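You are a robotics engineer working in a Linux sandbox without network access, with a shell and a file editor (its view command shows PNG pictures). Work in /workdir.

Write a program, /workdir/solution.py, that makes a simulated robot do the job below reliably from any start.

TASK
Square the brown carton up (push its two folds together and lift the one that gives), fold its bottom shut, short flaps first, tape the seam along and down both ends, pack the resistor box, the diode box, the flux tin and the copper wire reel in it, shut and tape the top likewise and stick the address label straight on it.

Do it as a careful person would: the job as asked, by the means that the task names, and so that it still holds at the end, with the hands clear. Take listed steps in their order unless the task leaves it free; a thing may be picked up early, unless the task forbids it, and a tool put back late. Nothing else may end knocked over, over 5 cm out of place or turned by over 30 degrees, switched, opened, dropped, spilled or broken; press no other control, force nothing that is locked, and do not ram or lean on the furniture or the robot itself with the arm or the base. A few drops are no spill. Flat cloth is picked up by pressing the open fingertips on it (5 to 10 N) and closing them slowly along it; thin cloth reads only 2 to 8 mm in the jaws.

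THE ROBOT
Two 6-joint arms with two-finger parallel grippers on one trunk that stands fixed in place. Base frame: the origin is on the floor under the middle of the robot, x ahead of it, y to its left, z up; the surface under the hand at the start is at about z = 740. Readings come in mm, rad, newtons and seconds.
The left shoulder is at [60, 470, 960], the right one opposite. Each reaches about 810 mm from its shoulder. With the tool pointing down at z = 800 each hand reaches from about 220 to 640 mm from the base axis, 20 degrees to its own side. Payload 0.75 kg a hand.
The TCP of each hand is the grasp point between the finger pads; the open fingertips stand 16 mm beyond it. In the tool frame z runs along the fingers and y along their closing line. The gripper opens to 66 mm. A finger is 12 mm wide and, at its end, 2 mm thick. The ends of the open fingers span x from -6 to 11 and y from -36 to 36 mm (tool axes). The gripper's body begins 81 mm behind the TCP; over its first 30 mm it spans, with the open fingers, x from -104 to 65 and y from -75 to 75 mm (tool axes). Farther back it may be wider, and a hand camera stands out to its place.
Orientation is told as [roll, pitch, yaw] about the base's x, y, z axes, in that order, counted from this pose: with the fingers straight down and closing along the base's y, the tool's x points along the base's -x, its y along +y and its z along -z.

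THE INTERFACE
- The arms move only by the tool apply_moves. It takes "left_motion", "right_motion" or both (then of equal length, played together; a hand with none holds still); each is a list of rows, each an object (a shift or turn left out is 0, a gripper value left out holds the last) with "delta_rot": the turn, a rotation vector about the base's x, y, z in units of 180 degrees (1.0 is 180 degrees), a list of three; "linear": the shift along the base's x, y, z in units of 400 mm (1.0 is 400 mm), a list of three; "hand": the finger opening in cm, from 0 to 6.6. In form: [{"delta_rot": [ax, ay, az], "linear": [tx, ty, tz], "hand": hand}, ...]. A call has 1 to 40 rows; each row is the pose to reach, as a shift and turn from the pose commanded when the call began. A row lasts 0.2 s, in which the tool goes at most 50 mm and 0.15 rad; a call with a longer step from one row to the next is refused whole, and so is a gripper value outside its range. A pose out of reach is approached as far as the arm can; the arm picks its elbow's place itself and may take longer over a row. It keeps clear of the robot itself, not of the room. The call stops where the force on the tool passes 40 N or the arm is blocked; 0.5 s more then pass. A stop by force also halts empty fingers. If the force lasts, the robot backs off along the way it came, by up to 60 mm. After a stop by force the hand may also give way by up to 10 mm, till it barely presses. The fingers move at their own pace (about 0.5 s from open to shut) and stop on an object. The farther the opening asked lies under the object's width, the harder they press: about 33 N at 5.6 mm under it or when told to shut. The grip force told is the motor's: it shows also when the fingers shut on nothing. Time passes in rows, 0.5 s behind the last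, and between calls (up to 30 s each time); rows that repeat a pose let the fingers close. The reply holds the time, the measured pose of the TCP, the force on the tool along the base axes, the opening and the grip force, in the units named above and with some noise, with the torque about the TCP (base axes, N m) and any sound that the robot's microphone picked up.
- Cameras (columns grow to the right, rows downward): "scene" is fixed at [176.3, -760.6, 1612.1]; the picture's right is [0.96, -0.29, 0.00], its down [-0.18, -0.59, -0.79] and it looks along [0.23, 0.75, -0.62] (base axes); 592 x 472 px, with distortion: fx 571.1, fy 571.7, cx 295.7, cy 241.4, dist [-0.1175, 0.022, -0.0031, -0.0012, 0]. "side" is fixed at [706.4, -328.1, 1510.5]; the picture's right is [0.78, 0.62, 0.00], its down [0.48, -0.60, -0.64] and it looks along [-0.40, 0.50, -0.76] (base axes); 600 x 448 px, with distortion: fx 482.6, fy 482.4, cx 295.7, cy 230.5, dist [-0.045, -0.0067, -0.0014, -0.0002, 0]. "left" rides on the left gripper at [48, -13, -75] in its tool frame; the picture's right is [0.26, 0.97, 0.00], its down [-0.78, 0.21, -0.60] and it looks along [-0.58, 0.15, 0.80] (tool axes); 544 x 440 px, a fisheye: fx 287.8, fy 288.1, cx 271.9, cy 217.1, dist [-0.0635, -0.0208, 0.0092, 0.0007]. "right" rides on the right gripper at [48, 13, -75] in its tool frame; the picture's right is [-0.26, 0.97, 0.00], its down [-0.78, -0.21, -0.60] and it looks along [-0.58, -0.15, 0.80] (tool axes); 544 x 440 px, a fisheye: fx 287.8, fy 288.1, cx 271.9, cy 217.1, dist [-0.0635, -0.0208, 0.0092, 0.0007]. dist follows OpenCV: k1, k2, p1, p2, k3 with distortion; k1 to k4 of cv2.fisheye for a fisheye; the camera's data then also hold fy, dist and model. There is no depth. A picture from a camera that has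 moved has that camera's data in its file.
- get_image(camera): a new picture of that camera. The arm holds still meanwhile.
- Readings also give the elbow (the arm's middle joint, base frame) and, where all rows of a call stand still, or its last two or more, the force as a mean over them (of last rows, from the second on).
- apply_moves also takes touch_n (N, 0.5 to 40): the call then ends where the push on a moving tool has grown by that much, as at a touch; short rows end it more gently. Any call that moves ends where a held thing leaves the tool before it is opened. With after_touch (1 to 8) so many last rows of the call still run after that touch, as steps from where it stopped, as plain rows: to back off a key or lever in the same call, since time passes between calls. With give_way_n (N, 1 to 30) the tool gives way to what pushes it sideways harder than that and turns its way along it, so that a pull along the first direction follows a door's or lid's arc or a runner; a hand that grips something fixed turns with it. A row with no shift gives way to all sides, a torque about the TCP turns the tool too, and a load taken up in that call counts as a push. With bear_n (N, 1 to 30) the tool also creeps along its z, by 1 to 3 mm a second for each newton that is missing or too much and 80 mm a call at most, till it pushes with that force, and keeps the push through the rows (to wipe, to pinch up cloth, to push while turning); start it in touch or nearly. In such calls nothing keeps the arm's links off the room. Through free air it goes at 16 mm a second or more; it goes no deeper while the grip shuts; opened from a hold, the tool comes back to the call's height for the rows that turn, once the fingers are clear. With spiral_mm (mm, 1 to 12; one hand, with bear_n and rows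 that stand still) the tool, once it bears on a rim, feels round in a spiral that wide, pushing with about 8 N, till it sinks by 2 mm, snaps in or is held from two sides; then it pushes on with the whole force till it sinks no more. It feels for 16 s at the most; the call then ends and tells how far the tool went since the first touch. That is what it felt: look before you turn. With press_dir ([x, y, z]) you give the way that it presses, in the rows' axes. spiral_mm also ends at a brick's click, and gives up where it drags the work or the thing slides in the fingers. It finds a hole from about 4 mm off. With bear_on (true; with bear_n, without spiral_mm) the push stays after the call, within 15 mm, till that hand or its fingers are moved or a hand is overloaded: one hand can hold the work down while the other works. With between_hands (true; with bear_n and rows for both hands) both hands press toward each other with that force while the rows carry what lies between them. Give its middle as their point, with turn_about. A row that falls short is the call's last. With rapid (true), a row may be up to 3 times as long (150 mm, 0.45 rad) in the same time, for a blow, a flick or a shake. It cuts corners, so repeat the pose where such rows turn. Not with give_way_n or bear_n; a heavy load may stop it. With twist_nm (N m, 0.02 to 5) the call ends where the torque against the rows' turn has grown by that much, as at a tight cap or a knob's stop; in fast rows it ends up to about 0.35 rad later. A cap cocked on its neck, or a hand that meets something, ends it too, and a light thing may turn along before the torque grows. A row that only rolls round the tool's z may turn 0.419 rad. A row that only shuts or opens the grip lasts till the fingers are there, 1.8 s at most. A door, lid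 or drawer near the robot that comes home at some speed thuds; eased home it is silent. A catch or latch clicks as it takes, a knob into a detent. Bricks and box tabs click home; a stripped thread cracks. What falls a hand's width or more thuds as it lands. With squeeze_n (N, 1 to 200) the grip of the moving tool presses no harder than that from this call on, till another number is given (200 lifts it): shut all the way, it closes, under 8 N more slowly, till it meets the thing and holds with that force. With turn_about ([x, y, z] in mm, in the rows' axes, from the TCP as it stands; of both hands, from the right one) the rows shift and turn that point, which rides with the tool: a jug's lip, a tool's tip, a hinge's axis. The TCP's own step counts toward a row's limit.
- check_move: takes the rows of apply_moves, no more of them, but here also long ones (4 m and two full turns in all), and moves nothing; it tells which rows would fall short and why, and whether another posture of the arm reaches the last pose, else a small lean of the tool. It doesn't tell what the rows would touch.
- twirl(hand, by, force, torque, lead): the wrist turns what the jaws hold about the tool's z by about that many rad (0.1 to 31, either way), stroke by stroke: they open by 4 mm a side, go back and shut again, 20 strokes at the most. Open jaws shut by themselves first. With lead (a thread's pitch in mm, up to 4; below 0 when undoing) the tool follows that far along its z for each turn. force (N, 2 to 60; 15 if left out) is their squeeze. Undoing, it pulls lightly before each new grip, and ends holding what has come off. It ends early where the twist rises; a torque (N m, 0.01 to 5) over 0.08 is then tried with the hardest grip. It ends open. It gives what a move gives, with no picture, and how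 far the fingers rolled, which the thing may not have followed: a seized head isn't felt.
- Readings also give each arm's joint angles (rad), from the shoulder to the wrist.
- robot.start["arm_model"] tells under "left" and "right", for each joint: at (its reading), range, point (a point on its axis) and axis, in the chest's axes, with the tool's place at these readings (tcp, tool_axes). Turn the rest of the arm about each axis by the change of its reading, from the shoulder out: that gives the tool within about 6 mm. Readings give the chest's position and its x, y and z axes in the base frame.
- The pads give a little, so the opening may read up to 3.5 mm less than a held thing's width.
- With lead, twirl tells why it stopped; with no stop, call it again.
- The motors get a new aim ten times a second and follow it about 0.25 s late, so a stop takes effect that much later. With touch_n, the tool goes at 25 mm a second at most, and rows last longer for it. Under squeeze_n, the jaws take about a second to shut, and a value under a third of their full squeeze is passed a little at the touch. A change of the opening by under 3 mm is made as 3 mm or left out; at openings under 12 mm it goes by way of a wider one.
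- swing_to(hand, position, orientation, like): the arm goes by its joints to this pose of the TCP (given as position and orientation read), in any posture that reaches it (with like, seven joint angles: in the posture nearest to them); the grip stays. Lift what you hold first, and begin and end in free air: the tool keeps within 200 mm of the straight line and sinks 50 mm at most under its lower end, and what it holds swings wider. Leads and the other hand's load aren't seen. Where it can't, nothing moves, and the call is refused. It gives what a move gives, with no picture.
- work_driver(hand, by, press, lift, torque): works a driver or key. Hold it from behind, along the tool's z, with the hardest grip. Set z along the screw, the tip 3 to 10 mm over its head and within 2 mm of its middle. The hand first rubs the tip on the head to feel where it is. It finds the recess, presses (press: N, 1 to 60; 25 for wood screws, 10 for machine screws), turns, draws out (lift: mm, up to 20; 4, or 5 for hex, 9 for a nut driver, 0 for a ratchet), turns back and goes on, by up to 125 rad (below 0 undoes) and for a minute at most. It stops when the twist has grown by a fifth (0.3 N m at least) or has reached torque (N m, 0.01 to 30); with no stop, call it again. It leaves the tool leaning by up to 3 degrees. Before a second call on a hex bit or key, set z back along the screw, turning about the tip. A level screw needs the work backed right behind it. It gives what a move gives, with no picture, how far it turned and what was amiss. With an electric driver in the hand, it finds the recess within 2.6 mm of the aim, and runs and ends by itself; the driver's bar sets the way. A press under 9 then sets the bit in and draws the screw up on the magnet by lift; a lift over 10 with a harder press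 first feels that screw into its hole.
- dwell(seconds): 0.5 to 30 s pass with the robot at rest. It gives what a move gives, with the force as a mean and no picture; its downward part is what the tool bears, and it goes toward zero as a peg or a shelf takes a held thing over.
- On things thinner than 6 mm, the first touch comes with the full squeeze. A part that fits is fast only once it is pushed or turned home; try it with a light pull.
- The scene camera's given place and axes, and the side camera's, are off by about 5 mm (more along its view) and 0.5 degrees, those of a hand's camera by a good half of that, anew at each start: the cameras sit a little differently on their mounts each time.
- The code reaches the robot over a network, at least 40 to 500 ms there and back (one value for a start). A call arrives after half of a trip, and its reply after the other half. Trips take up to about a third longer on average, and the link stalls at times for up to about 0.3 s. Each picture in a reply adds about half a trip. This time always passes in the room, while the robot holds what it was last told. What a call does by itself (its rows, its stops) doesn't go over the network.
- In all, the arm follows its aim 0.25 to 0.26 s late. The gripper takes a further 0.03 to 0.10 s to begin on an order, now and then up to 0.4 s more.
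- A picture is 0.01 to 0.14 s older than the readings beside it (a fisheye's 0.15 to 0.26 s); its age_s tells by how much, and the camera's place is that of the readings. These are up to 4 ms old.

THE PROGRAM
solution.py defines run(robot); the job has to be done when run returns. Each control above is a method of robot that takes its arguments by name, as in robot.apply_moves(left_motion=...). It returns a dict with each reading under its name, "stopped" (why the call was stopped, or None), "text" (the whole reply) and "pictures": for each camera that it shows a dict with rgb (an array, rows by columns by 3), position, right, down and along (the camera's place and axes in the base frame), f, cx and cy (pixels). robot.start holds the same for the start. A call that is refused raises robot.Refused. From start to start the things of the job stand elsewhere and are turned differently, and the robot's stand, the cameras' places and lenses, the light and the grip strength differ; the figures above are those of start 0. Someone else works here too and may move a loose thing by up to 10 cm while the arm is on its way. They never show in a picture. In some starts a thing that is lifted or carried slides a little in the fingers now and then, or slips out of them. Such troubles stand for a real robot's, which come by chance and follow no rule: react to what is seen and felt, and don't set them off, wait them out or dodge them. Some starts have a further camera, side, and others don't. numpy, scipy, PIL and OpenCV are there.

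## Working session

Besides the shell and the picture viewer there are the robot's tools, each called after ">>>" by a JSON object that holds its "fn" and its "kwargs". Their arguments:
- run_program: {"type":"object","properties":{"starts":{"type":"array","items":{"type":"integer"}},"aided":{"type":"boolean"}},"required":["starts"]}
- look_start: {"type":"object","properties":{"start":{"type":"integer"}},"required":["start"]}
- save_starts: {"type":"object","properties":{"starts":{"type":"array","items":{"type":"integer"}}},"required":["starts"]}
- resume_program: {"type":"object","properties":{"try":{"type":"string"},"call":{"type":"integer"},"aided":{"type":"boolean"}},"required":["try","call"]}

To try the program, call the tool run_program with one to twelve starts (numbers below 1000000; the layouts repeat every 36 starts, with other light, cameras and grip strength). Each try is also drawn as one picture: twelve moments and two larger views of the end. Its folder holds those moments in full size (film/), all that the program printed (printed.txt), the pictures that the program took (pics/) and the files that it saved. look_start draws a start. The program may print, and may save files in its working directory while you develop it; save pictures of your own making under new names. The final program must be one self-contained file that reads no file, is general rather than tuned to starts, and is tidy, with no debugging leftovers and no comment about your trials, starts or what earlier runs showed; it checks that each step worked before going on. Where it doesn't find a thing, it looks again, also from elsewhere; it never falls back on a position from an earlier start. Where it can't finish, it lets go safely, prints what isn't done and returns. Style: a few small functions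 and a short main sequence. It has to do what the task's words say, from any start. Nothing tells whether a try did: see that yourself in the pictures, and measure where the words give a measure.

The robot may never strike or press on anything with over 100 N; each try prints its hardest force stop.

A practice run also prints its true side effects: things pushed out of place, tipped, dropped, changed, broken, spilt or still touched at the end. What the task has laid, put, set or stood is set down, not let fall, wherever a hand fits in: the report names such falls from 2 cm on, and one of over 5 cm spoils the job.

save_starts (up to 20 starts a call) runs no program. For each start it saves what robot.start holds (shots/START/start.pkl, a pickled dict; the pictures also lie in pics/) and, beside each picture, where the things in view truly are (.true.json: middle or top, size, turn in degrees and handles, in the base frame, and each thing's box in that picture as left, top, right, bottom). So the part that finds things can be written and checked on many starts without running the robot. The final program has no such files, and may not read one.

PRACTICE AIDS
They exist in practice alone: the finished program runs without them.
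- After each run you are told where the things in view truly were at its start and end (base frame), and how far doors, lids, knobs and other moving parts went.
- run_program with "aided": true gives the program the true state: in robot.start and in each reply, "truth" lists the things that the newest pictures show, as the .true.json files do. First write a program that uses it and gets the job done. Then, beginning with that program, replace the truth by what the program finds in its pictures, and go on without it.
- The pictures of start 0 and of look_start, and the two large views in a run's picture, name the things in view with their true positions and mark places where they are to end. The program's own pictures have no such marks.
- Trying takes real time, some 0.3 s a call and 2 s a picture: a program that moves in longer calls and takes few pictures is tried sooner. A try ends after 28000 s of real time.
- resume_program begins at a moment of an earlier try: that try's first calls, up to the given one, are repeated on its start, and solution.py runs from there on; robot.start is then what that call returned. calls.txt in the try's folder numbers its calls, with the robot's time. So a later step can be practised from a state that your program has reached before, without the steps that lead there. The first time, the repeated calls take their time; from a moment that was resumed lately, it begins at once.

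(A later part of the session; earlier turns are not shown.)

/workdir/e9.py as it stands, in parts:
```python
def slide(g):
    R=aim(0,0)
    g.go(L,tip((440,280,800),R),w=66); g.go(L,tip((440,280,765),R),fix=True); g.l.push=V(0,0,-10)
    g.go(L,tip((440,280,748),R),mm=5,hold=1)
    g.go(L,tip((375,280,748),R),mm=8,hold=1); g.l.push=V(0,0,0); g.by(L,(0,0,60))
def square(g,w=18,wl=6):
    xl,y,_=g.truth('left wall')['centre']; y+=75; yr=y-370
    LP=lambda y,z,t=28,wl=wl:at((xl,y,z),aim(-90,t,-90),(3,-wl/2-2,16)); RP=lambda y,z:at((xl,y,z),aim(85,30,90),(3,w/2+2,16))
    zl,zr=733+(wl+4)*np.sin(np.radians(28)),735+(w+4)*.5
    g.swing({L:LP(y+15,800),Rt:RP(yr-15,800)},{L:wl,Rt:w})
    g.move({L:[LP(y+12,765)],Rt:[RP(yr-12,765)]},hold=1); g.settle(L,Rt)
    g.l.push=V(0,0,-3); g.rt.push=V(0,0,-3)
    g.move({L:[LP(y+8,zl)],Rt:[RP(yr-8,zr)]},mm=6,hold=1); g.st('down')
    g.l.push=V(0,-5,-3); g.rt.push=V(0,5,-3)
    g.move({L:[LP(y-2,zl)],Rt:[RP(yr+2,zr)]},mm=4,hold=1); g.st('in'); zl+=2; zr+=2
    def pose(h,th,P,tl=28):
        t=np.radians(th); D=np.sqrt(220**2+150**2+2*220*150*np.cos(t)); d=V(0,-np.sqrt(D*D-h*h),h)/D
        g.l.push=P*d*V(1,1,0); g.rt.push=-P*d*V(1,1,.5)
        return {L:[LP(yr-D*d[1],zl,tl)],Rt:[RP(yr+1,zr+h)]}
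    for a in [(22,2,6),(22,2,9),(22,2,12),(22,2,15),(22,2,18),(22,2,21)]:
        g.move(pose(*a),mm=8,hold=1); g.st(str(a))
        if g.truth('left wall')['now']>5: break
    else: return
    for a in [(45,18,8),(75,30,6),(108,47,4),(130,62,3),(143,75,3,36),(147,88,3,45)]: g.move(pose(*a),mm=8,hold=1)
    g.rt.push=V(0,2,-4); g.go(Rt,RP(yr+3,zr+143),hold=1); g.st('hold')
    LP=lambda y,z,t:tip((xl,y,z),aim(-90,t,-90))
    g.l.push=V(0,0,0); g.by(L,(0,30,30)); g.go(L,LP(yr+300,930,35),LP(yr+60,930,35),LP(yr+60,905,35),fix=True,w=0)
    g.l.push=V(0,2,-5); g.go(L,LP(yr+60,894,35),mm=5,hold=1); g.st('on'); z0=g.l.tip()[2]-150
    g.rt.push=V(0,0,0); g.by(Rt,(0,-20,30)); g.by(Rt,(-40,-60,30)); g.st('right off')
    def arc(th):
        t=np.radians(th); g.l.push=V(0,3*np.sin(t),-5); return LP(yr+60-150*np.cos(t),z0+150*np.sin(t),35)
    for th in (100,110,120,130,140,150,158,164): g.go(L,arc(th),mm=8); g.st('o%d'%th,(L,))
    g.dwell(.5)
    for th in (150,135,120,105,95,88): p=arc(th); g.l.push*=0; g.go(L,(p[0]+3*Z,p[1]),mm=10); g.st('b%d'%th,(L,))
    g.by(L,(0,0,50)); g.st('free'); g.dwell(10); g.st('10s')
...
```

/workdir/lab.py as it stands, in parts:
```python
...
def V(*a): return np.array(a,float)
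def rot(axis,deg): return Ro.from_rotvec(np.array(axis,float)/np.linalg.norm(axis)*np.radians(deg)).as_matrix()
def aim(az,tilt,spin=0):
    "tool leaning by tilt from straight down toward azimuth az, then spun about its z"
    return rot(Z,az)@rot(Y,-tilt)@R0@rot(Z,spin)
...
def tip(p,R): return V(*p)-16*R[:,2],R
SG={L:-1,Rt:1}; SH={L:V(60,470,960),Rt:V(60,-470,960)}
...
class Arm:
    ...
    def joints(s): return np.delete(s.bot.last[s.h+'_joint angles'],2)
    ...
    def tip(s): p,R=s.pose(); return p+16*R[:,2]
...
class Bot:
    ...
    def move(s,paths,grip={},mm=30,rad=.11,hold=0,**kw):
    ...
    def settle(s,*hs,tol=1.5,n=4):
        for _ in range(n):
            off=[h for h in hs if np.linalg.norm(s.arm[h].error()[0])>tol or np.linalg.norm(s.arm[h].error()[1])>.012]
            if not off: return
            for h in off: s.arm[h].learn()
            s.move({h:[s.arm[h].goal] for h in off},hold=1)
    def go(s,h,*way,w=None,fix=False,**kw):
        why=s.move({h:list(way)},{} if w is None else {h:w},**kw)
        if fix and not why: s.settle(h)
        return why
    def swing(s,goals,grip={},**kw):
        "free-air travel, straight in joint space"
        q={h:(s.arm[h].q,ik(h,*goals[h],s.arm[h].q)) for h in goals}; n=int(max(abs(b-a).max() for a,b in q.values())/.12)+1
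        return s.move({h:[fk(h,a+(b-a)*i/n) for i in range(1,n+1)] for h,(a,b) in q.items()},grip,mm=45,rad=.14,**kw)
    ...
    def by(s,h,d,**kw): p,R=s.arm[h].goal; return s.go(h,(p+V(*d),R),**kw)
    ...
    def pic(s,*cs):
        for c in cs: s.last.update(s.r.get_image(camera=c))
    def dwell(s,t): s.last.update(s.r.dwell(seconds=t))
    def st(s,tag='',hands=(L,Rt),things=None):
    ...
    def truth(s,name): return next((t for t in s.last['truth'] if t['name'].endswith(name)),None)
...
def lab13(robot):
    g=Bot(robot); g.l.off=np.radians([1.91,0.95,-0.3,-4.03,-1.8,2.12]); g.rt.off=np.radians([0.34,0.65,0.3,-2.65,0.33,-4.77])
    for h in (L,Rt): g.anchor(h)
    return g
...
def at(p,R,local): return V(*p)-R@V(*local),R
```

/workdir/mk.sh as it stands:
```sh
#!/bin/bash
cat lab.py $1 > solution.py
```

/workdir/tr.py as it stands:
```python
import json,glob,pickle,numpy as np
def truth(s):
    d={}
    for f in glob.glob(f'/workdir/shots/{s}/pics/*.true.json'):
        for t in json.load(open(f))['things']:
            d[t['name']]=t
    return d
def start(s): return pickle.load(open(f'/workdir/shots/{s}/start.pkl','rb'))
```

View /workdir/v/lay.png

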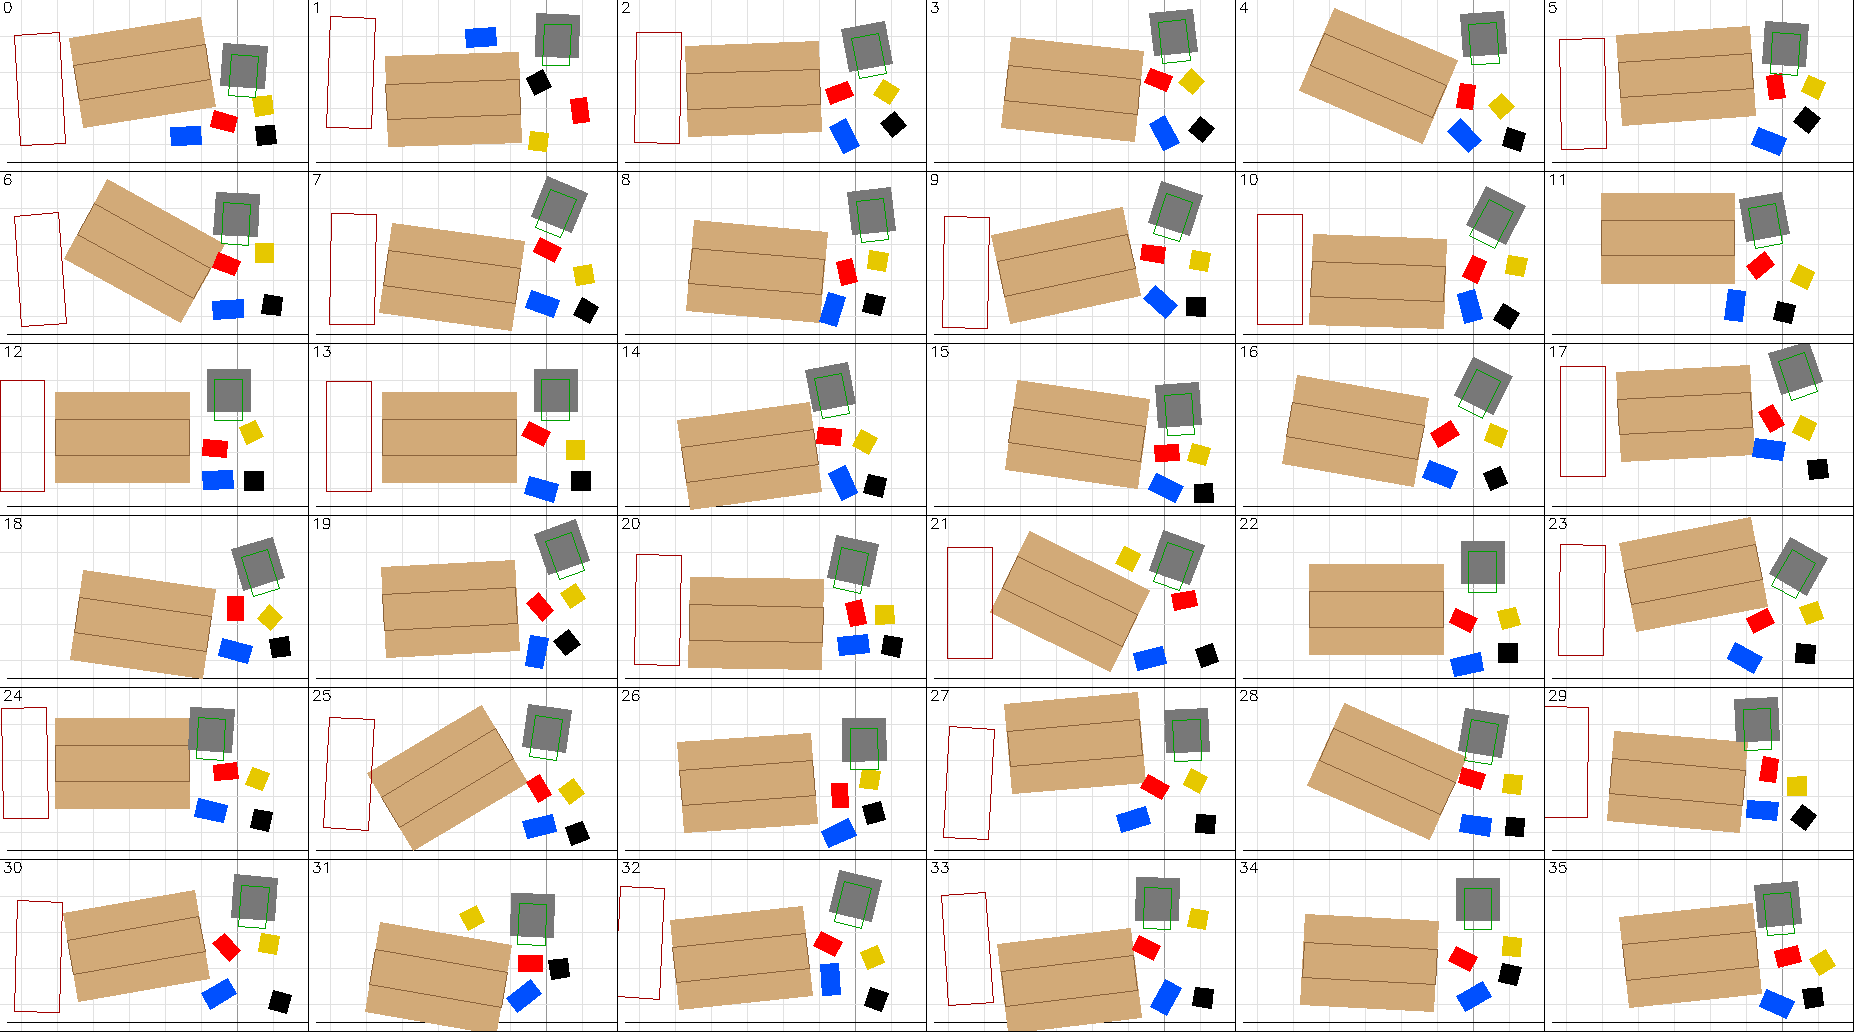

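```bash
cd /workdir
python3 - <<'E'
s=open('e9.py').read()
i=s.index("    LP=lambda y,z,t:tip((xl,y,z)")
j=s.index("def run")
s=s[:i]+'''    g.l.push=V(0,0,0); g.by(L,(0,30,30)); p=g.rt.goal[0]+g.rt.goal[1]@V(3,w/2+2,16)
    LP=lambda y,z,t=35:tip((xl-8,y,z),aim(-90,t,-90)); g.go(L,LP(yr+340,860),LP(yr+330,930),w=0)
    C=lambda th:V(0,-150*np.cos(np.radians(th)),150*np.sin(np.radians(th))-150)
    g.rt.push=V(0,3,-5); g.go(Rt,*[at(p+C(th),aim(70,t,90),(3,w/2+2,16)) for th,t in((100,35),(110,40),(118,45))],mm=8,hold=1); g.st('118')
    def arc(th,dz=0): c=C(th); return LP(yr+70+c[1],893+c[2]+dz)
    g.go(L,arc(118,50),arc(118,15),fix=True); g.l.push=V(0,2,-7); g.go(L,arc(120,-2),mm=5,hold=1); g.st('on')
    g.rt.push=V(0,0,0); g.by(Rt,(0,-15,25)); g.by(Rt,(-40,-100,40)); g.st('right off')
    for th in (130,140,150,158,164): g.go(L,arc(th,-2),mm=8); g.st('o%d'%th,(L,))
    g.l.push=V(0,0,0)
    for th in (150,135,120,105,95,88): g.go(L,arc(th,3),mm=10); g.st('b%d'%th,(L,))
    g.by(L,(0,0,50)); g.st('free'); g.dwell(10); g.st('10s')
'''+s[j:]
s=s.replace("tip((440,280,","tip((440,270,").replace("tip((375,280,748)","tip((365,270,748)")
open('e9.py','w').write(s)
E
./mk.sh e9.py
```

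```text
(no output)
```

>>> {"fn": "run_program", "kwargs": {"starts": [13], "aided": true}}

```text
start 13: the program ran to its end; ended at 85 s after 52 calls; force stops 3, the hardest at 56 N; side effects: none; picture: runs/028_start13/film.png
truly, at the start (base frame, mm): resistor box middle [296.0, 14.0, 755.0], turned 74.0 degrees; brown carton inside top [395.0, 345.0, 818.0], turned -90.0 degrees; diode box middle [450.0, 29.0, 754.0], turned 63.0 degrees; flux tin middle [406.0, -80.0, 753.0], turned -90.0 degrees; copper wire reel middle [320.0, -96.0, 756.0], turned -90.0 degrees; address label middle [545.0, -25.0, 815.0], turned -90.0 degrees; brown carton left bottom flap middle [355.0, 380.0, 748.0], turned to 0.0 degrees (shut 90.0, open 0.0); brown carton front bottom flap middle [351.0, 345.0, 742.0], turned to 0.0 degrees (shut 90.0, open 0.0); brown carton left wall middle [440.0, 380.0, 748.0], turned to 2.0 degrees (shut 90.0, open 0.0); brown carton back bottom flap middle [351.0, 195.0, 751.0], turned to 0.0 degrees (shut 90.0, open 0.0); brown carton right bottom flap middle [355.0, 160.0, 744.0], turned to -0.0 degrees (shut 90.0, open 0.0); red tape gun middle [443.0, 550.0, 769.0], turned 0.0 degrees; brown carton left top flap middle [525.0, 380.0, 748.0], turned to 0.0 degrees (shut 90.0, open 0.0); black banana plug middle [329.0, -191.0, 746.0], turned 90.0 degrees; brown carton front top flap middle [529.0, 345.0, 742.0], turned to 0.0 degrees (shut 90.0, open 0.0); brown carton back wall middle [440.0, 195.0, 751.0], turned to 178.0 degrees (shut 90.0, open 0.0)
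truly, at the end (base frame, mm): resistor box middle [296.0, 14.0, 755.0], turned 74.0 degrees; brown carton inside top [305.0, 375.0, 818.0], turned -95.0 degrees; diode box middle [450.0, 29.0, 754.0], turned 63.0 degrees; flux tin middle [406.0, -80.0, 753.0], turned -90.0 degrees; copper wire reel middle [320.0, -96.0, 756.0], turned -90.0 degrees; address label middle [545.0, -25.0, 815.0], turned -90.0 degrees; brown carton back wall middle [340.0, 244.0, 825.0], turned to 148.2 degrees (shut 90.0, open 0.0); brown carton back top flap middle [428.0, 237.0, 824.0], turned to 0.2 degrees (shut 90.0, open 0.0); brown carton right wall middle [336.0, 197.0, 782.0], turned to 31.8 degrees (shut 90.0, open 0.0); brown carton right top flap middle [420.0, 190.0, 782.0], turned to 0.7 degrees (shut 90.0, open 0.0); brown carton back bottom flap middle [251.0, 251.0, 824.0], turned to 0.1 degrees (shut 90.0, open 0.0); brown carton right bottom flap middle [251.0, 204.0, 782.0], turned to 0.5 degrees (shut 90.0, open 0.0); label feeder middle [571.0, -25.0, 777.0], turned -90.0 degrees; black banana plug middle [329.0, -191.0, 746.0], turned 90.0 degrees; blue banana plug middle [391.0, -188.0, 746.0], turned 90.0 degrees; brown carton front top flap middle [438.0, 364.0, 742.0], turned to 0.8 degrees (shut 90.0, open 0.0)
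truly, parts that move: brown carton left bottom flap turns from 90 (shut) to 0 (open) degrees: 0 at the start, 0 to 0 on the way, 0 at the end; brown carton front bottom flap turns from 90 (shut) to 0 (open) degrees: 0 at the start, 0 to 1.1 on the way, 0.9 at the end; brown carton left wall turns from 90 (shut) to 0 (open) degrees: 2 at the start, 2 to 126.8 on the way, 31.8 at the end; brown carton back bottom flap turns from 90 (shut) to 0 (open) degrees: 0 at the start, 0 to 0.1 on the way, 0.1 at the end; brown carton right bottom flap turns from 90 (shut) to 0 (open) degrees: -0 at the start, -0 to 0.5 on the way, 0.5 at the end; brown carton left top flap turns from 90 (shut) to 0 (open) degrees: 0 at the start, 0 to 0 on the way, 0 at the end; brown carton front top flap turns from 90 (shut) to 0 (open) degrees: 0 at the start, 0 to 0.8 on the way, 0.8 at the end; brown carton back wall turns from 90 (shut) to 0 (open) degrees: 178 at the start, 53.2 to 178 on the way, 148.2 at the end
7 e-1,-5,-2 F0,12,4 w3 |r 382,75,743 e2,-1,-3 F-7,-17,8 w16 | lw2@384,381,748 rw2@377,161,744
(22, 2, 6) t26 |l 385,455,738 e0,-1,0 F3,10,-4 w4 |r 385,72,761 e-1,1,3 F6,-2,-3 w16 | lw2@383,379,752 rw2@378,158,759
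(22, 2, 9) t28 |l 383,454,738 e2,1,-1 F1,14,-5 w3 |r 385,71,762 e-1,1,2 F6,-5,-2 w16 | lw2@382,378,753 rw2@378,157,759
(22, 2, 12) t29 |l 382,453,739 e2,2,-1 F4,16,-4 w3 |r 386,72,763 e-1,1,2 F5,-9,-2 w15 | lw9@382,377,759 rw9@379,157,754
STOP stopped in row 3 (left hand): the force on the tool passed its limit at 40 N (the readings are from after the stop); the commanded pose is now the measured one
hold t41 |l 385,341,738 e0,0,0 F-1,1,-1 w5 |r 386,73,885 e-2,1,1 F-4,-9,4 w18 | lw79@385,323,821 rw79@378,99,817
118 t48 |l 373,411,930 e1,0,0 F0,2,-3 w0 |r 378,143,852 e4,3,14 F-4,-9,0 w18 | lw91@372,354,984 rw91@369,214,810
STOP stopped in row 6 (left hand): the force on the tool passed its limit at 56 N (the readings are from after the stop); the commanded pose is now the measured one
STOP stopped in row 5 (left hand): the force on the tool passed its limit at 46 N (the readings are from after the stop); the commanded pose is now the measured one
on t53 |l 387,315,949 e0,0,0 F0,1,0 w3 |r 380,143,853 e2,3,13 F-2,-4,2 w18 | lw126@385,266,1015 rt1 rw126@374,202,802
right off t55 |l 387,314,949 e0,0,0 F0,0,-2 w3 |r 348,27,936 e-5,4,-6 F4,6,-1 w18 | lw75@346,346,831 rt1 rw75@295,128,829
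o130 t59 |l 374,246,855 e0,2,0 F-1,0,4 w3 | fb1 lw47@356,349,800 rt1 rw47@326,128,797
o140 t60 |l 375,264,836 e-1,2,1 F1,-2,4 w3 | fb1 lw37@356,375,791 rt1 rw37@331,155,788
o150 t62 |l 375,279,815 e-1,2,1 F1,-1,3 w3 | fb1 lw27@355,395,780 rt1 rw27@333,175,777
o158 t63 |l 375,290,795 e-1,0,2 F0,-1,2 w3 | fb1 lw19@354,407,771 rt1 rw19@336,186,767
o164 t64 |l 375,294,781 e-1,1,1 F1,0,2 w3 | lw13@353,409,764 rw13@336,189,760
b150 t66 |l 371,280,820 e3,1,1 F-1,0,-4 w3 | lw29@353,417,782 rw29@336,195,779
b135 t68 |l 371,256,850 e3,1,2 F-1,1,-4 w3 | lw31@353,418,785 rw31@336,197,782
b120 t69 |l 371,225,875 e3,1,1 F-1,1,-3 w3 | lw31@353,418,785 rw31@336,197,782
b105 t71 |l 374,189,890 e1,0,1 F-5,2,0 w3 | lw31@353,418,785 rw31@336,197,782
b95 t72 |l 372,165,893 e2,0,2 F-5,2,0 w3 | lw31@353,418,785 rw31@336,197,782
b88 t73 |l 373,146,893 e1,0,3 F-5,3,0 w3 | lw31@353,418,785 rw31@336,197,782
free t74 |l 371,144,943 e3,2,3 F1,0,-3 w3 |r 347,24,938 e-5,7,-7 F2,2,-1 w18 | rw31@336,197,782
10s t85 |l 372,143,947 e2,3,-1 F1,-1,-1 w3 |r 348,24,939 e-5,7,-9 F1,2,-2 w18 | rw31@336,197,782
```

```bash
cd /workdir; sed -i "s/    for a in \[(45,18,8),(75,30,6)/    zl+=4\n    for a in [(45,18,8),(75,30,6)/; s/g.st('down')/pass/; s/g.move(pose(\*a),mm=8,hold=1); g.st(str(a))/g.move(pose(*a),mm=8,hold=1); print(a[2],end=' ')/; s/(147,88,3,45)\]: g.move(pose(\*a),mm=8,hold=1)/(147,90,3,45)]: g.move(pose(*a),mm=8,hold=1); g.st(str(a[1]))/" e9.py; sed -i "s/for th in (150,135,120,105,95,88): g.go(L,arc(th,3),mm=10); g.st('b%d'%th,(L,))/g.go(L,*[arc(th,3) for th in (150,135,120,105,95,88)],mm=10); g.st('back')/" e9.py; ./mk.sh e9.py; grep -n "zl+=4" -A2 e9.py
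```

```text
24:    zl+=4
25-    for a in [(45,18,8),(75,30,6),(108,47,4),(130,62,3),(143,75,3,36),(147,90,3,45)]: g.move(pose(*a),mm=8,hold=1); g.st(str(a[1]))
26-    g.rt.push=V(0,2,-4); g.go(Rt,RP(yr+3,zr+143),hold=1); g.st('hold')
```

>>> {"fn": "run_program", "kwargs": {"starts": [13], "aided": true}}

```text
start 13: the program ran to its end; ended at 86 s after 50 calls; force stops 4, the hardest at 50 N; side effects: none; picture: runs/029_start13/film.png
truly, at the start (base frame, mm): resistor box middle [296.0, 14.0, 755.0], turned 74.0 degrees; brown carton inside top [395.0, 345.0, 818.0], turned -90.0 degrees; diode box middle [450.0, 29.0, 754.0], turned 63.0 degrees; flux tin middle [406.0, -80.0, 753.0], turned -90.0 degrees; copper wire reel middle [320.0, -96.0, 756.0], turned -90.0 degrees; address label middle [545.0, -25.0, 815.0], turned -90.0 degrees; brown carton left bottom flap middle [355.0, 380.0, 748.0], turned to 0.0 degrees (shut 90.0, open 0.0); brown carton front bottom flap middle [351.0, 345.0, 742.0], turned to 0.0 degrees (shut 90.0, open 0.0); brown carton left wall middle [440.0, 380.0, 748.0], turned to 2.0 degrees (shut 90.0, open 0.0); brown carton back bottom flap middle [351.0, 195.0, 751.0], turned to 0.0 degrees (shut 90.0, open 0.0); brown carton right bottom flap middle [355.0, 160.0, 744.0], turned to -0.0 degrees (shut 90.0, open 0.0); red tape gun middle [443.0, 550.0, 769.0], turned 0.0 degrees; brown carton left top flap middle [525.0, 380.0, 748.0], turned to 0.0 degrees (shut 90.0, open 0.0); black banana plug middle [329.0, -191.0, 746.0], turned 90.0 degrees; brown carton front top flap middle [529.0, 345.0, 742.0], turned to 0.0 degrees (shut 90.0, open 0.0); brown carton back wall middle [440.0, 195.0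, 751.0], turned to 178.0 degrees (shut 90.0, open 0.0)
truly, at the end (base frame, mm): brown carton middle [372.0, 206.0, 742.0], turned -99.0 degrees; resistor box middle [296.0, 14.0, 755.0], turned 74.0 degrees; brown carton inside top [328.0, 213.0, 818.0], turned -99.0 degrees; diode box middle [450.0, 28.0, 754.0], turned 64.0 degrees; flux tin middle [406.0, -80.0, 753.0], turned -90.0 degrees; copper wire reel middle [320.0, -96.0, 756.0], turned -90.0 degrees; address label middle [545.0, -25.0, 815.0], turned -90.0 degrees; brown carton back wall middle [371.0, 198.0, 895.0], turned to 93.3 degrees (shut 90.0, open 0.0); brown carton back top flap middle [459.0, 184.0, 895.0], turned to 0.0 degrees (shut 90.0, open 0.0); brown carton back bottom flap middle [283.0, 211.0, 895.0], turned to 0.0 degrees (shut 90.0, open 0.0); brown carton right wall middle [355.0, 91.0, 818.0], turned to 86.7 degrees (shut 90.0, open 0.0); brown carton right top flap middle [439.0, 78.0, 818.0], turned to 0.0 degrees (shut 90.0, open 0.0); brown carton right bottom flap middle [271.0, 104.0, 818.0], turned to -0.0 degrees (shut 90.0, open 0.0); brown carton left wall middle [389.0, 312.0, 819.0], turned to 86.7 degrees (shut 90.0, open 0.0); brown carton left top flap middle [473.0, 299.0, 819.0], turned to -0.0 degrees (shut 90.0, open 0.0); brown carton left bottom flap middle [305.0, 325.0, 819.0], turned to -0.0 degrees (shut 90.0, open 0.0)
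truly, parts that move: brown carton left bottom flap turns from 90 (shut) to 0 (open) degrees: 0 at the start, 0 to 0 on the way, -0 at the end; brown carton front bottom flap turns from 90 (shut) to 0 (open) degrees: 0 at the start, 0 to 0.6 on the way, 0.5 at the end; brown carton left wall turns from 90 (shut) to 0 (open) degrees: 2 at the start, 2 to 135 on the way, 86.7 at the end; brown carton back bottom flap turns from 90 (shut) to 0 (open) degrees: 0 at the start, 0 to 0 on the way, 0 at the end; brown carton right bottom flap turns from 90 (shut) to 0 (open) degrees: -0 at the start, -0 to -0 on the way, -0 at the end; brown carton left top flap turns from 90 (shut) to 0 (open) degrees: 0 at the start, 0 to 0 on the way, -0 at the end; brown carton front top flap turns from 90 (shut) to 0 (open) degrees: 0 at the start, 0 to 0.3 on the way, 0.3 at the end; brown carton back wall turns from 90 (shut) to 0 (open) degrees: 178 at the start, 45 to 178 on the way, 93.3 at the end
789 e-4,-1,-2 F3,-7,-2 w16 | lw20@382,378,775 rw20@370,157,767
30 t35 |l 385,436,741 e1,0,0 F3,9,-4 w4 |r 388,77,826 e-3,-3,-8 F-1,-7,-2 w17 | lw36@384,372,794 rw36@369,150,786
47 t37 |l 385,408,740 e1,1,1 F5,4,-5 w5 |r 387,76,856 e-2,-2,-5 F-1,-5,-2 w18 | lw52@384,358,808 rw52@367,135,801
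62 t39 |l 385,378,740 e1,0,2 F4,4,-5 w5 |r 386,76,877 e-1,-2,-4 F0,-3,-2 w18 | lw66@385,342,817 rw66@365,120,813
75 t41 |l 382,344,739 e3,2,2 F-4,2,0 w5 |r 386,76,890 e0,-3,-4 F0,-4,-2 w18 | lw79@384,326,823 rw79@363,104,822
90 t42 |l 383,306,739 e3,2,1 F-5,2,2 w5 |r 385,76,896 e0,-3,-6 F1,-2,-2 w18 | lw93@385,308,825 rw93@363,85,827
hold t44 |l 383,305,739 e3,2,1 F-3,2,1 w5 |r 385,77,886 e0,-2,-1 F-6,-8,4 w18 | lw96@388,308,825 rw96@361,86,819
118 t50 |l 373,411,930 e2,1,0 F1,0,-4 w0 |r 380,153,882 e4,-6,-16 F-3,-6,12 w20 | lw100@402,373,817 rw100@362,153,818
STOP stopped in row 6 (left hand): the force on the tool passed its limit at 50 N (the readings are from after the stop); the commanded pose is now the measured one
on t55 |l 377,223,892 e-1,0,0 F4,-1,0 w0 |r 380,154,882 e3,-7,-16 F1,2,1 w18 | lw102@403,375,817 rw102@363,155,817
right off t58 |l 377,223,892 e-1,0,1 F3,-1,1 w0 |r 348,40,966 e-5,-7,-35 F4,6,1 w18 | lw100@403,375,817 rw100@363,154,818
o130 t59 |l 378,248,858 e-3,0,-2 F1,1,5 w0 | lw130@398,365,799 rw130@358,146,802
o140 t61 |l 377,257,849 e-1,10,-12 F-4,-7,18 w0 | lw135@396,369,795 rw135@356,150,798
STOP stopped in row 4 (left hand): the force on the tool passed its limit at 41 N (the readings are from after the stop); the commanded pose is now the measured one
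o150 t63 |l 380,260,850 e0,0,0 F2,1,5 w0 | lw135@399,372,795 rw135@360,153,798
STOP stopped in row 7 (left hand): the force on the tool passed its limit at 46 N (the readings are from after the stop); the commanded pose is now the measured one
o158 t66 |l 380,260,850 e0,0,0 F2,0,2 w0 | lw135@399,372,795 rw135@360,153,798
STOP stopped in row 6 (left hand): the force on the tool passed its limit at 46 N (the readings are from after the stop); the commanded pose is now the measured one
o164 t69 |l 381,260,851 e0,0,0 F1,0,2 w0 | lw135@400,373,795 rw135@361,154,798
back t74 |l 376,148,894 e0,-1,2 F-5,3,1 w0 |r 348,37,964 e-4,-4,-33 F1,0,0 w18 | lw86@389,312,819 rw86@355,91,818
free t75 |l 374,147,943 e1,0,3 F0,0,-3 w0 |r 348,37,964 e-4,-4,-33 F0,0,1 w18 | lw86@389,312,819 rw86@355,91,818
10s t86 |l 375,146,947 e0,1,-1 F1,-1,-3 w0 |r 348,37,964 e-4,-4,-33 F0,0,0 w18 | lw86@389,312,819 rw86@355,91,818
```

```bash
cd /workdir
python3 - <<'E'
s=open('e9.py').read()
i=s.index("    g.rt.push=V(0,2,-4); g.go(Rt,RP(yr+3,zr+143)")
j=s.index("def run")
s=s[:i]+'''    g.rt.push=V(0,2,-10); g.go(Rt,RP(yr+3,zr+140),hold=1); g.st('hold')
    g.l.push=V(0,0,0); g.by(L,(0,30,30)); g.by(L,(0,100,150)); p=g.rt.goal[0]+g.rt.goal[1]@V(3,w/2+2,16)
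    C=lambda th:V(0,-150*np.cos(np.radians(th)),150*np.sin(np.radians(th))-150)
    arc=lambda th,dz=0:at(p+C(th)+dz*Z,aim(np.interp(th,(90,135),(85,68)),np.interp(th,(90,135),(30,46)),90),(3,np.interp(th,(110,135),(w/2+2,w/4)),16))
    for th in (100,110,120,128,135,138):
        g.rt.push=V(0,3,np.interp(th,(100,135),(-10,-4))); g.go(Rt,arc(th),mm=8); g.st('o%d'%th,(Rt,))
    g.rt.push=V(0,0,0)
    for th in (125,110,100,90,82): g.go(Rt,arc(th,np.interp(th,(90,125),(12,6))),mm=8); g.st('b%d'%th,(Rt,))
    g.by(Rt,(-10,-30,30)); g.st('free')
'''+s[j:]
s=s.replace("; g.st(str(a[1]))","").replace("(147,90,3,45)","(145,87,3,45)")
open('e9.py','w').write(s)
E
./mk.sh e9.py
```

```text
(no output)
```

>>> {"fn": "run_program", "kwargs": {"starts": [13], "aided": true}}

```text
start 13: the program ran to its end; ended at 64 s after 45 calls; force stops 0; side effects: none; picture: runs/030_start13/film.png
truly, at the start (base frame, mm): resistor box middle [296.0, 14.0, 755.0], turned 74.0 degrees; brown carton inside top [395.0, 345.0, 818.0], turned -90.0 degrees; diode box middle [450.0, 29.0, 754.0], turned 63.0 degrees; flux tin middle [406.0, -80.0, 753.0], turned -90.0 degrees; copper wire reel middle [320.0, -96.0, 756.0], turned -90.0 degrees; address label middle [545.0, -25.0, 815.0], turned -90.0 degrees; brown carton left bottom flap middle [355.0, 380.0, 748.0], turned to 0.0 degrees (shut 90.0, open 0.0); brown carton front bottom flap middle [351.0, 345.0, 742.0], turned to 0.0 degrees (shut 90.0, open 0.0); brown carton left wall middle [440.0, 380.0, 748.0], turned to 2.0 degrees (shut 90.0, open 0.0); brown carton back bottom flap middle [351.0, 195.0, 751.0], turned to 0.0 degrees (shut 90.0, open 0.0); brown carton right bottom flap middle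 [355.0, 160.0, 744.0], turned to -0.0 degrees (shut 90.0, open 0.0); red tape gun middle [443.0, 550.0, 769.0], turned 0.0 degrees; brown carton left top flap middle [525.0, 380.0, 748.0], turned to 0.0 degrees (shut 90.0, open 0.0); black banana plug middle [329.0, -191.0, 746.0], turned 90.0 degrees; brown carton front top flap middle [529.0, 345.0, 742.0], turned to 0.0 degrees (shut 90.0, open 0.0); brown carton back wall middle [440.0, 195.0, 751.0], turned to 178.0 degrees (shut 90.0, open 0.0)
truly, at the end (base frame, mm): brown carton middle [381.0, 222.0, 742.0], turned -96.0 degrees; resistor box middle [296.0, 14.0, 755.0], turned 74.0 degrees; brown carton inside top [337.0, 227.0, 818.0], turned -96.0 degrees; diode box middle [450.0, 29.0, 754.0], turned 63.0 degrees; flux tin middle [406.0, -80.0, 753.0], turned -90.0 degrees; copper wire reel middle [320.0, -96.0, 756.0], turned -90.0 degrees; address label middle [545.0, -25.0, 815.0], turned -90.0 degrees; brown carton right wall middle [368.0, 105.0, 818.0], turned to 85.1 degrees (shut 90.0, open 0.0); brown carton right top flap middle [453.0, 96.0, 818.0], turned to -0.0 degrees (shut 90.0, open 0.0); brown carton right bottom flap middle [284.0, 114.0, 818.0], turned to -0.0 degrees (shut 90.0, open 0.0); brown carton left wall middle [393.0, 327.0, 819.0], turned to 85.1 degrees (shut 90.0, open 0.0); brown carton left bottom flap middle [308.0, 336.0, 819.0], turned to 0.0 degrees (shut 90.0, open 0.0); brown carton back wall middle [380.0, 210.0, 895.0], turned to 94.9 degrees (shut 90.0, open 0.0); brown carton left top flap middle [477.0, 318.0, 819.0], turned to 0.0 degrees (shut 90.0, open 0.0); brown carton back top flap middle [468.0, 200.0, 895.0], turned to 0.0 degrees (shut 90.0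, open 0.0); red tape gun middle [443.0, 550.0, 769.0], turned 0.0 degrees
truly, parts that move: brown carton left bottom flap turns from 90 (shut) to 0 (open) degrees: 0 at the start, 0 to 0 on the way, 0 at the end; brown carton front bottom flap turns from 90 (shut) to 0 (open) degrees: 0 at the start, 0 to 0.5 on the way, 0.5 at the end; brown carton left wall turns from 90 (shut) to 0 (open) degrees: 2 at the start, 2 to 135 on the way, 85.1 at the end; brown carton back bottom flap turns from 90 (shut) to 0 (open) degrees: 0 at the start, 0 to 0 on the way, 0 at the end; brown carton right bottom flap turns from 90 (shut) to 0 (open) degrees: -0 at the start, -0 to -0 on the way, -0 at the end; brown carton left top flap turns from 90 (shut) to 0 (open) degrees: 0 at the start, 0 to 0 on the way, 0 at the end; brown carton front top flap turns from 90 (shut) to 0 (open) degrees: 0 at the start, 0 to 0.1 on the way, 0.1 at the end; brown carton back wall turns from 90 (shut) to 0 (open) degrees: 178 at the start, 45 to 178 on the way, 94.9 at the end
UNREACH right [ 293.75    1.76 1045.83] [ 1.13  0.84  0.29 -0.04  2.05  1.04]
in t28 |l 388,459,737 e-2,-5,-2 F0,10,3 w4 |r 384,74,743 e1,0,-3 F-7,-18,10 w16 | lw2@385,382,748 rw2@369,162,744
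6 9 12 hold t43 |l 383,314,739 e3,3,2 F-4,1,2 w5 |r 384,75,886 e1,0,-3 F-2,-6,14 w19 | lw92@388,311,824 rw92@362,89,819
o100 t48 |r 387,101,883 e-2,0,-3 F-1,-6,12 w20 | lw100@389,324,817 rw100@363,102,818
o110 t49 |r 379,130,875 e5,-3,-3 F-2,-5,9 w20 | lw112@391,338,812 rw112@365,116,814
o120 t51 |r 377,157,862 e7,-4,0 F-4,-6,6 w19 | lw123@392,350,805 rw123@366,129,807
o128 t52 |r 379,173,845 e6,-1,6 F-4,-7,5 w18 | lw134@393,355,796 rw134@366,134,799
o135 t53 |r 382,189,844 e3,-2,-3 F-6,-12,7 w17 | lw135@398,372,795 rw135@369,151,798
o138 t54 |r 382,195,844 e3,-2,-9 F-6,-12,8 w17 | lw135@398,378,795 rw135@369,157,798
b125 t56 |r 383,164,863 e2,1,-1 F3,6,-1 w18 | lw119@397,368,808 rw119@372,147,810
b110 t58 |r 383,126,880 e1,1,1 F2,4,-2 w18 | lw102@395,349,817 rw102@371,127,817
b100 t60 |r 384,102,891 e1,0,-1 F6,8,-1 w18 | lw88@393,332,819 rw88@369,109,819
b90 t61 |r 384,75,896 e1,0,-2 F6,8,0 w18 | lw85@393,327,819 rw85@368,105,818
b82 t62 |r 384,56,894 e2,-2,-1 F6,8,0 w18 | lw85@393,327,819 rw85@368,105,818
free t64 |l 389,446,924 e-3,0,-3 F1,1,-2 w6 |r 375,25,924 e0,0,-1 F4,7,1 w18 | lw85@393,327,819 rw85@368,105,818
```

```bash
cd /workdir
cat >> lab.py <<'E'
def frame(g):
    "carton centre and axes (columns: toward top flaps, toward left wall, third) from truth"
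    seen={}
    for c in ('side','scene',None):
        seen.update({t['name']:t for t in g.last.get('truth',[])})
        if 'brown carton left wall' in seen and 'brown carton right wall' in seen or c is None: break
        g.pic(c)
    l,r=seen['brown carton left wall'],seen['brown carton right wall']; u=V(*l['centre'])-V(*r['centre']); u/=np.linalg.norm(u); a=-V(*l['axis'])
    return (V(*l['centre'])+V(*r['centre']))/2,np.array([a,u,np.cross(a,u)]).T
E
cat > e11.py <<'E'
def quarter(g,c,u,to,half0,half1,w=50,N=6,cone=45,a0=-45):
    "pinch the end walls and turn the carton a quarter about its long axis"
    yaw=np.degrees(np.arctan2(-u[0],u[1])); T={L:aim(-90,90-cone,0),Rt:aim(90,90-cone,0)}
    def poses(c,yaw,phi,gap):
        W=rot(Z,yaw); return {h:[at(c-SG[h]*(114+gap)*W[:,1],W@rot(Y,a0+phi)@T[h],(-2,0,16))] for h in T}
    def squeeze(n,yaw):
        for h in T: g.arm[h].push=SG[h]*n*rot(Z,yaw)[:,1]
    P=poses(c+120*Z,yaw,0,50); g.swing({h:P[h][0] for h in P},{L:w,Rt:w})
    g.move(poses(c,yaw,0,15)); g.settle(L,Rt); print(g.l.joints(),g.rt.joints())
    squeeze(N,yaw); g.move(poses(c,yaw,0,-1),mm=4,hold=1); g.st('pinch')
    for phi in (0,15,30,45,60,75,90):
        t=np.radians(phi); f=phi/90; p=c*(1-f)+V(*to[:2],0)*f; p[2]=740+half0*np.cos(t)+half1*np.sin(t)+15
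        squeeze(N,yaw*(1-f)); g.move(poses(p,yaw*(1-f),phi,-1),mm=15); g.st('p%d'%phi); print('   axis',g.truth('wall')['axis'])
    p[2]-=17; g.move(poses(p,0,90,-1),mm=5,hold=1); g.st('set')
    squeeze(0,0); g.move(poses(p,0,90,25),mm=8); g.move(poses(p+60*Z,0,90,60)); g.st('off')
def run(robot):
    g=lab13(robot); c,A=frame(g); print(c,A)
    quarter(g,c,A[:,1],(360,215),79,126); g.pic('side'); print(frame(g))
E
./mk.sh e11.py
```

```text
(no output)
```

>>> {"fn": "resume_program", "kwargs": {"try": "030_start13", "call": 45, "aided": true}}

```text
start 13: the program ran to its end; ended at 106 s after 36 calls; force stops 0; side effects: pc carton right is still touched; pc carton left is still touched; pc carton right bottom is still touched; picture: runs/031_start13/film.png
truly, at the start (base frame, mm): resistor box middle [296.0, 14.0, 755.0], turned 74.0 degrees; brown carton inside top [395.0, 345.0, 818.0], turned -90.0 degrees; diode box middle [450.0, 29.0, 754.0], turned 63.0 degrees; flux tin middle [406.0, -80.0, 753.0], turned -90.0 degrees; copper wire reel middle [320.0, -96.0, 756.0], turned -90.0 degrees; address label middle [545.0, -25.0, 815.0], turned -90.0 degrees; brown carton left bottom flap middle [355.0, 380.0, 748.0], turned to 0.0 degrees (shut 90.0, open 0.0); brown carton front bottom flap middle [351.0, 345.0, 742.0], turned to 0.0 degrees (shut 90.0, open 0.0); brown carton left wall middle [440.0, 380.0, 748.0], turned to 2.0 degrees (shut 90.0, open 0.0); brown carton back bottom flap middle [351.0, 195.0, 751.0], turned to 0.0 degrees (shut 90.0, open 0.0); brown carton right bottom flap middle [355.0, 160.0, 744.0], turned to -0.0 degrees (shut 90.0, open 0.0); red tape gun middle [443.0, 550.0, 769.0], turned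 0.0 degrees; brown carton left top flap middle [525.0, 380.0, 748.0], turned to 0.0 degrees (shut 90.0, open 0.0); black banana plug middle [329.0, -191.0, 746.0], turned 90.0 degrees; brown carton front top flap middle [529.0, 345.0, 742.0], turned to 0.0 degrees (shut 90.0, open 0.0); brown carton back wall middle [440.0, 195.0, 751.0], turned to 178.0 degrees (shut 90.0, open 0.0)
truly, at the end (base frame, mm): brown carton middle [392.0, 240.0, 787.0], turned -92.0 degrees; resistor box middle [296.0, 14.0, 755.0], turned 74.0 degrees; brown carton inside top [348.0, 273.0, 857.0], turned -92.0 degrees; diode box middle [450.0, 29.0, 754.0], turned 63.0 degrees; flux tin middle [406.0, -80.0, 753.0], turned -90.0 degrees; copper wire reel middle [320.0, -96.0, 756.0], turned -90.0 degrees; address label middle [545.0, -25.0, 815.0], turned -90.0 degrees; brown carton right wall middle [388.0, 130.0, 910.0], turned to 58.6 degrees (shut 90.0, open 0.0); brown carton right bottom flap middle [304.0, 133.0, 909.0], turned to 0.3 degrees (shut 90.0, open 0.0); brown carton left wall middle [395.0, 333.0, 818.0], turned to 58.6 degrees (shut 90.0, open 0.0); brown carton left bottom flap middle [310.0, 336.0, 818.0], turned to 0.0 degrees (shut 90.0, open 0.0); brown carton back wall middle [392.0, 224.0, 940.0], turned to 121.4 degrees (shut 90.0, open 0.0); brown carton right top flap middle [473.0, 127.0, 909.0], turned to -0.0 degrees (shut 90.0, open 0.0); brown carton left top flap middle [480.0, 331.0, 818.0], turned to 0.0 degrees (shut 90.0, open 0.0); brown carton back bottom flap middle [303.0, 227.0, 940.0], turned to 0.1 degrees (shut 90.0, open 0.0); brown carton front bottom flap middle [303.0, 243.0, 788.0], turned to 0.5 degrees (shut 90.0, open 0.0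)
truly, parts that move: brown carton left bottom flap turns from 90 (shut) to 0 (open) degrees: 0 at the start, 0 to 0 on the way, 0 at the end; brown carton front bottom flap turns from 90 (shut) to 0 (open) degrees: 0 at the start, 0 to 0.5 on the way, 0.5 at the end; brown carton left wall turns from 90 (shut) to 0 (open) degrees: 2 at the start, 2 to 135 on the way, 58.6 at the end; brown carton back bottom flap turns from 90 (shut) to 0 (open) degrees: 0 at the start, 0 to 0.1 on the way, 0.1 at the end; brown carton right bottom flap turns from 90 (shut) to 0 (open) degrees: -0 at the start, -0 to 0.3 on the way, 0.3 at the end; brown carton left top flap turns from 90 (shut) to 0 (open) degrees: 0 at the start, 0 to 0 on the way, 0 at the end; brown carton front top flap turns from 90 (shut) to 0 (open) degrees: 0 at the start, 0 to 0.1 on the way, 0.1 at the end; brown carton back wall turns from 90 (shut) to 0 (open) degrees: 178 at the start, 45 to 178 on the way, 121.4 at the end
.45  0.89  3.1 ]
UNREACH right [355.16 104.47 894.9 ] [ 1.09  0.64  1.45  0.12  0.13 -0.7 ]
p30 t86 |l 386,326,860 e0,0,0 F0,1,-2 w50 |r 361,116,886 e0,0,-1 F2,2,-1 w50 | [carton 394,236,782 y-90.0 t22] lw59@395,330,818 rw59@394,122,899
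   axis [-1.0, 0.01, 0.0]
STOP left hand out of reach, approached as far as the arm can: row 1 (row 1: joint 6 at its end (1 is at the shoulder); short by 16.0 mm and 0.087 rad)
UNREACH left [380.82 337.91 869.43] [-0.07  0.17  2.44  1.45  0.89  3.09]
p45 t89 |l 385,327,860 e0,-1,0 F1,1,-2 w50 |r 359,121,897 e0,0,-1 F2,3,-1 w50 | [carton 394,239,787 y-91.0 t24] lw57@395,331,818 rw57@392,126,907
   axis [-1.0, 0.02, 0.0]
STOP left hand out of reach, approached as far as the arm can: row 1 (row 1: joint 6 at its end (1 is at the shoulder); short by 14.0 mm and 0.087 rad)
p60 t92 |l 386,327,860 e0,-1,0 F1,1,-1 w50 |r 356,125,905 e0,0,0 F-1,-2,-2 w50 | [carton 393,241,790 y-91.0 t26] lw55@395,331,818 rw55@390,130,914
   axis [-1.0, 0.02, 0.0]
STOP left hand out of reach, approached as far as the arm can: row 1 (row 1: joint 6 at its end (1 is at the shoulder); short by 14.0 mm and 0.105 rad)
p75 t94 |l 386,328,860 e0,-1,0 F1,1,0 w50 |r 352,129,909 e0,0,-1 F1,0,-1 w50 | [carton 393,242,793 y-91.0 t28] lw53@395,332,818 rw53@391,134,921
   axis [-1.0, 0.02, 0.0]
STOP left hand out of reach, approached as far as the arm can: row 1 (row 1: joint 6 at its end (1 is at the shoulder); short by 12.0 mm and 0.087 rad)
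p90 t97 |l 386,329,860 e0,-1,0 F0,1,-2 w50 |r 349,133,911 e0,0,0 F3,5,0 w50 | [carton 393,244,796 y-91.0 t30] lw52@395,332,818 rw52@391,138,927
   axis [-1.0, 0.02, 0.0]
STOP left hand out of reach, approached as far as the arm can: row 1 (row 1: joint 6 at its end (1 is at the shoulder); short by 4.0 mm and 0.087 rad)
set t100 |l 386,330,861 e0,-1,0 F1,2,-1 w50 |r 355,131,906 e-2,1,1 F4,4,-1 w50 | [carton 392,243,793 y-92.0 t28] lw54@395,333,818 rw54@388,135,921
STOP left hand out of reach, approached as far as the arm can: row 1 (row 1: joint 6 at its end (1 is at the shoulder); short by 5.0 mm and 0.087 rad)
STOP left hand out of reach, approached as far as the arm can: row 1 (row 1: joint 6 at its end (1 is at the shoulder); short by 11.0 mm and 0.087 rad)
off t105 |l 386,331,861 e0,0,0 F0,1,-2 w50 |r 357,124,907 e0,0,-1 F3,3,1 w50 | [carton 392,240,787 y-92.0 t25] lw58@395,333,818 rw58@388,130,910
(array([391.5, 231.5, 864. ]), array([[ 1.  ,  0.03,  0.01],
       [-0.03,  0.91,  0.41],
       [-0.  , -0.41,  0.91]]))
```

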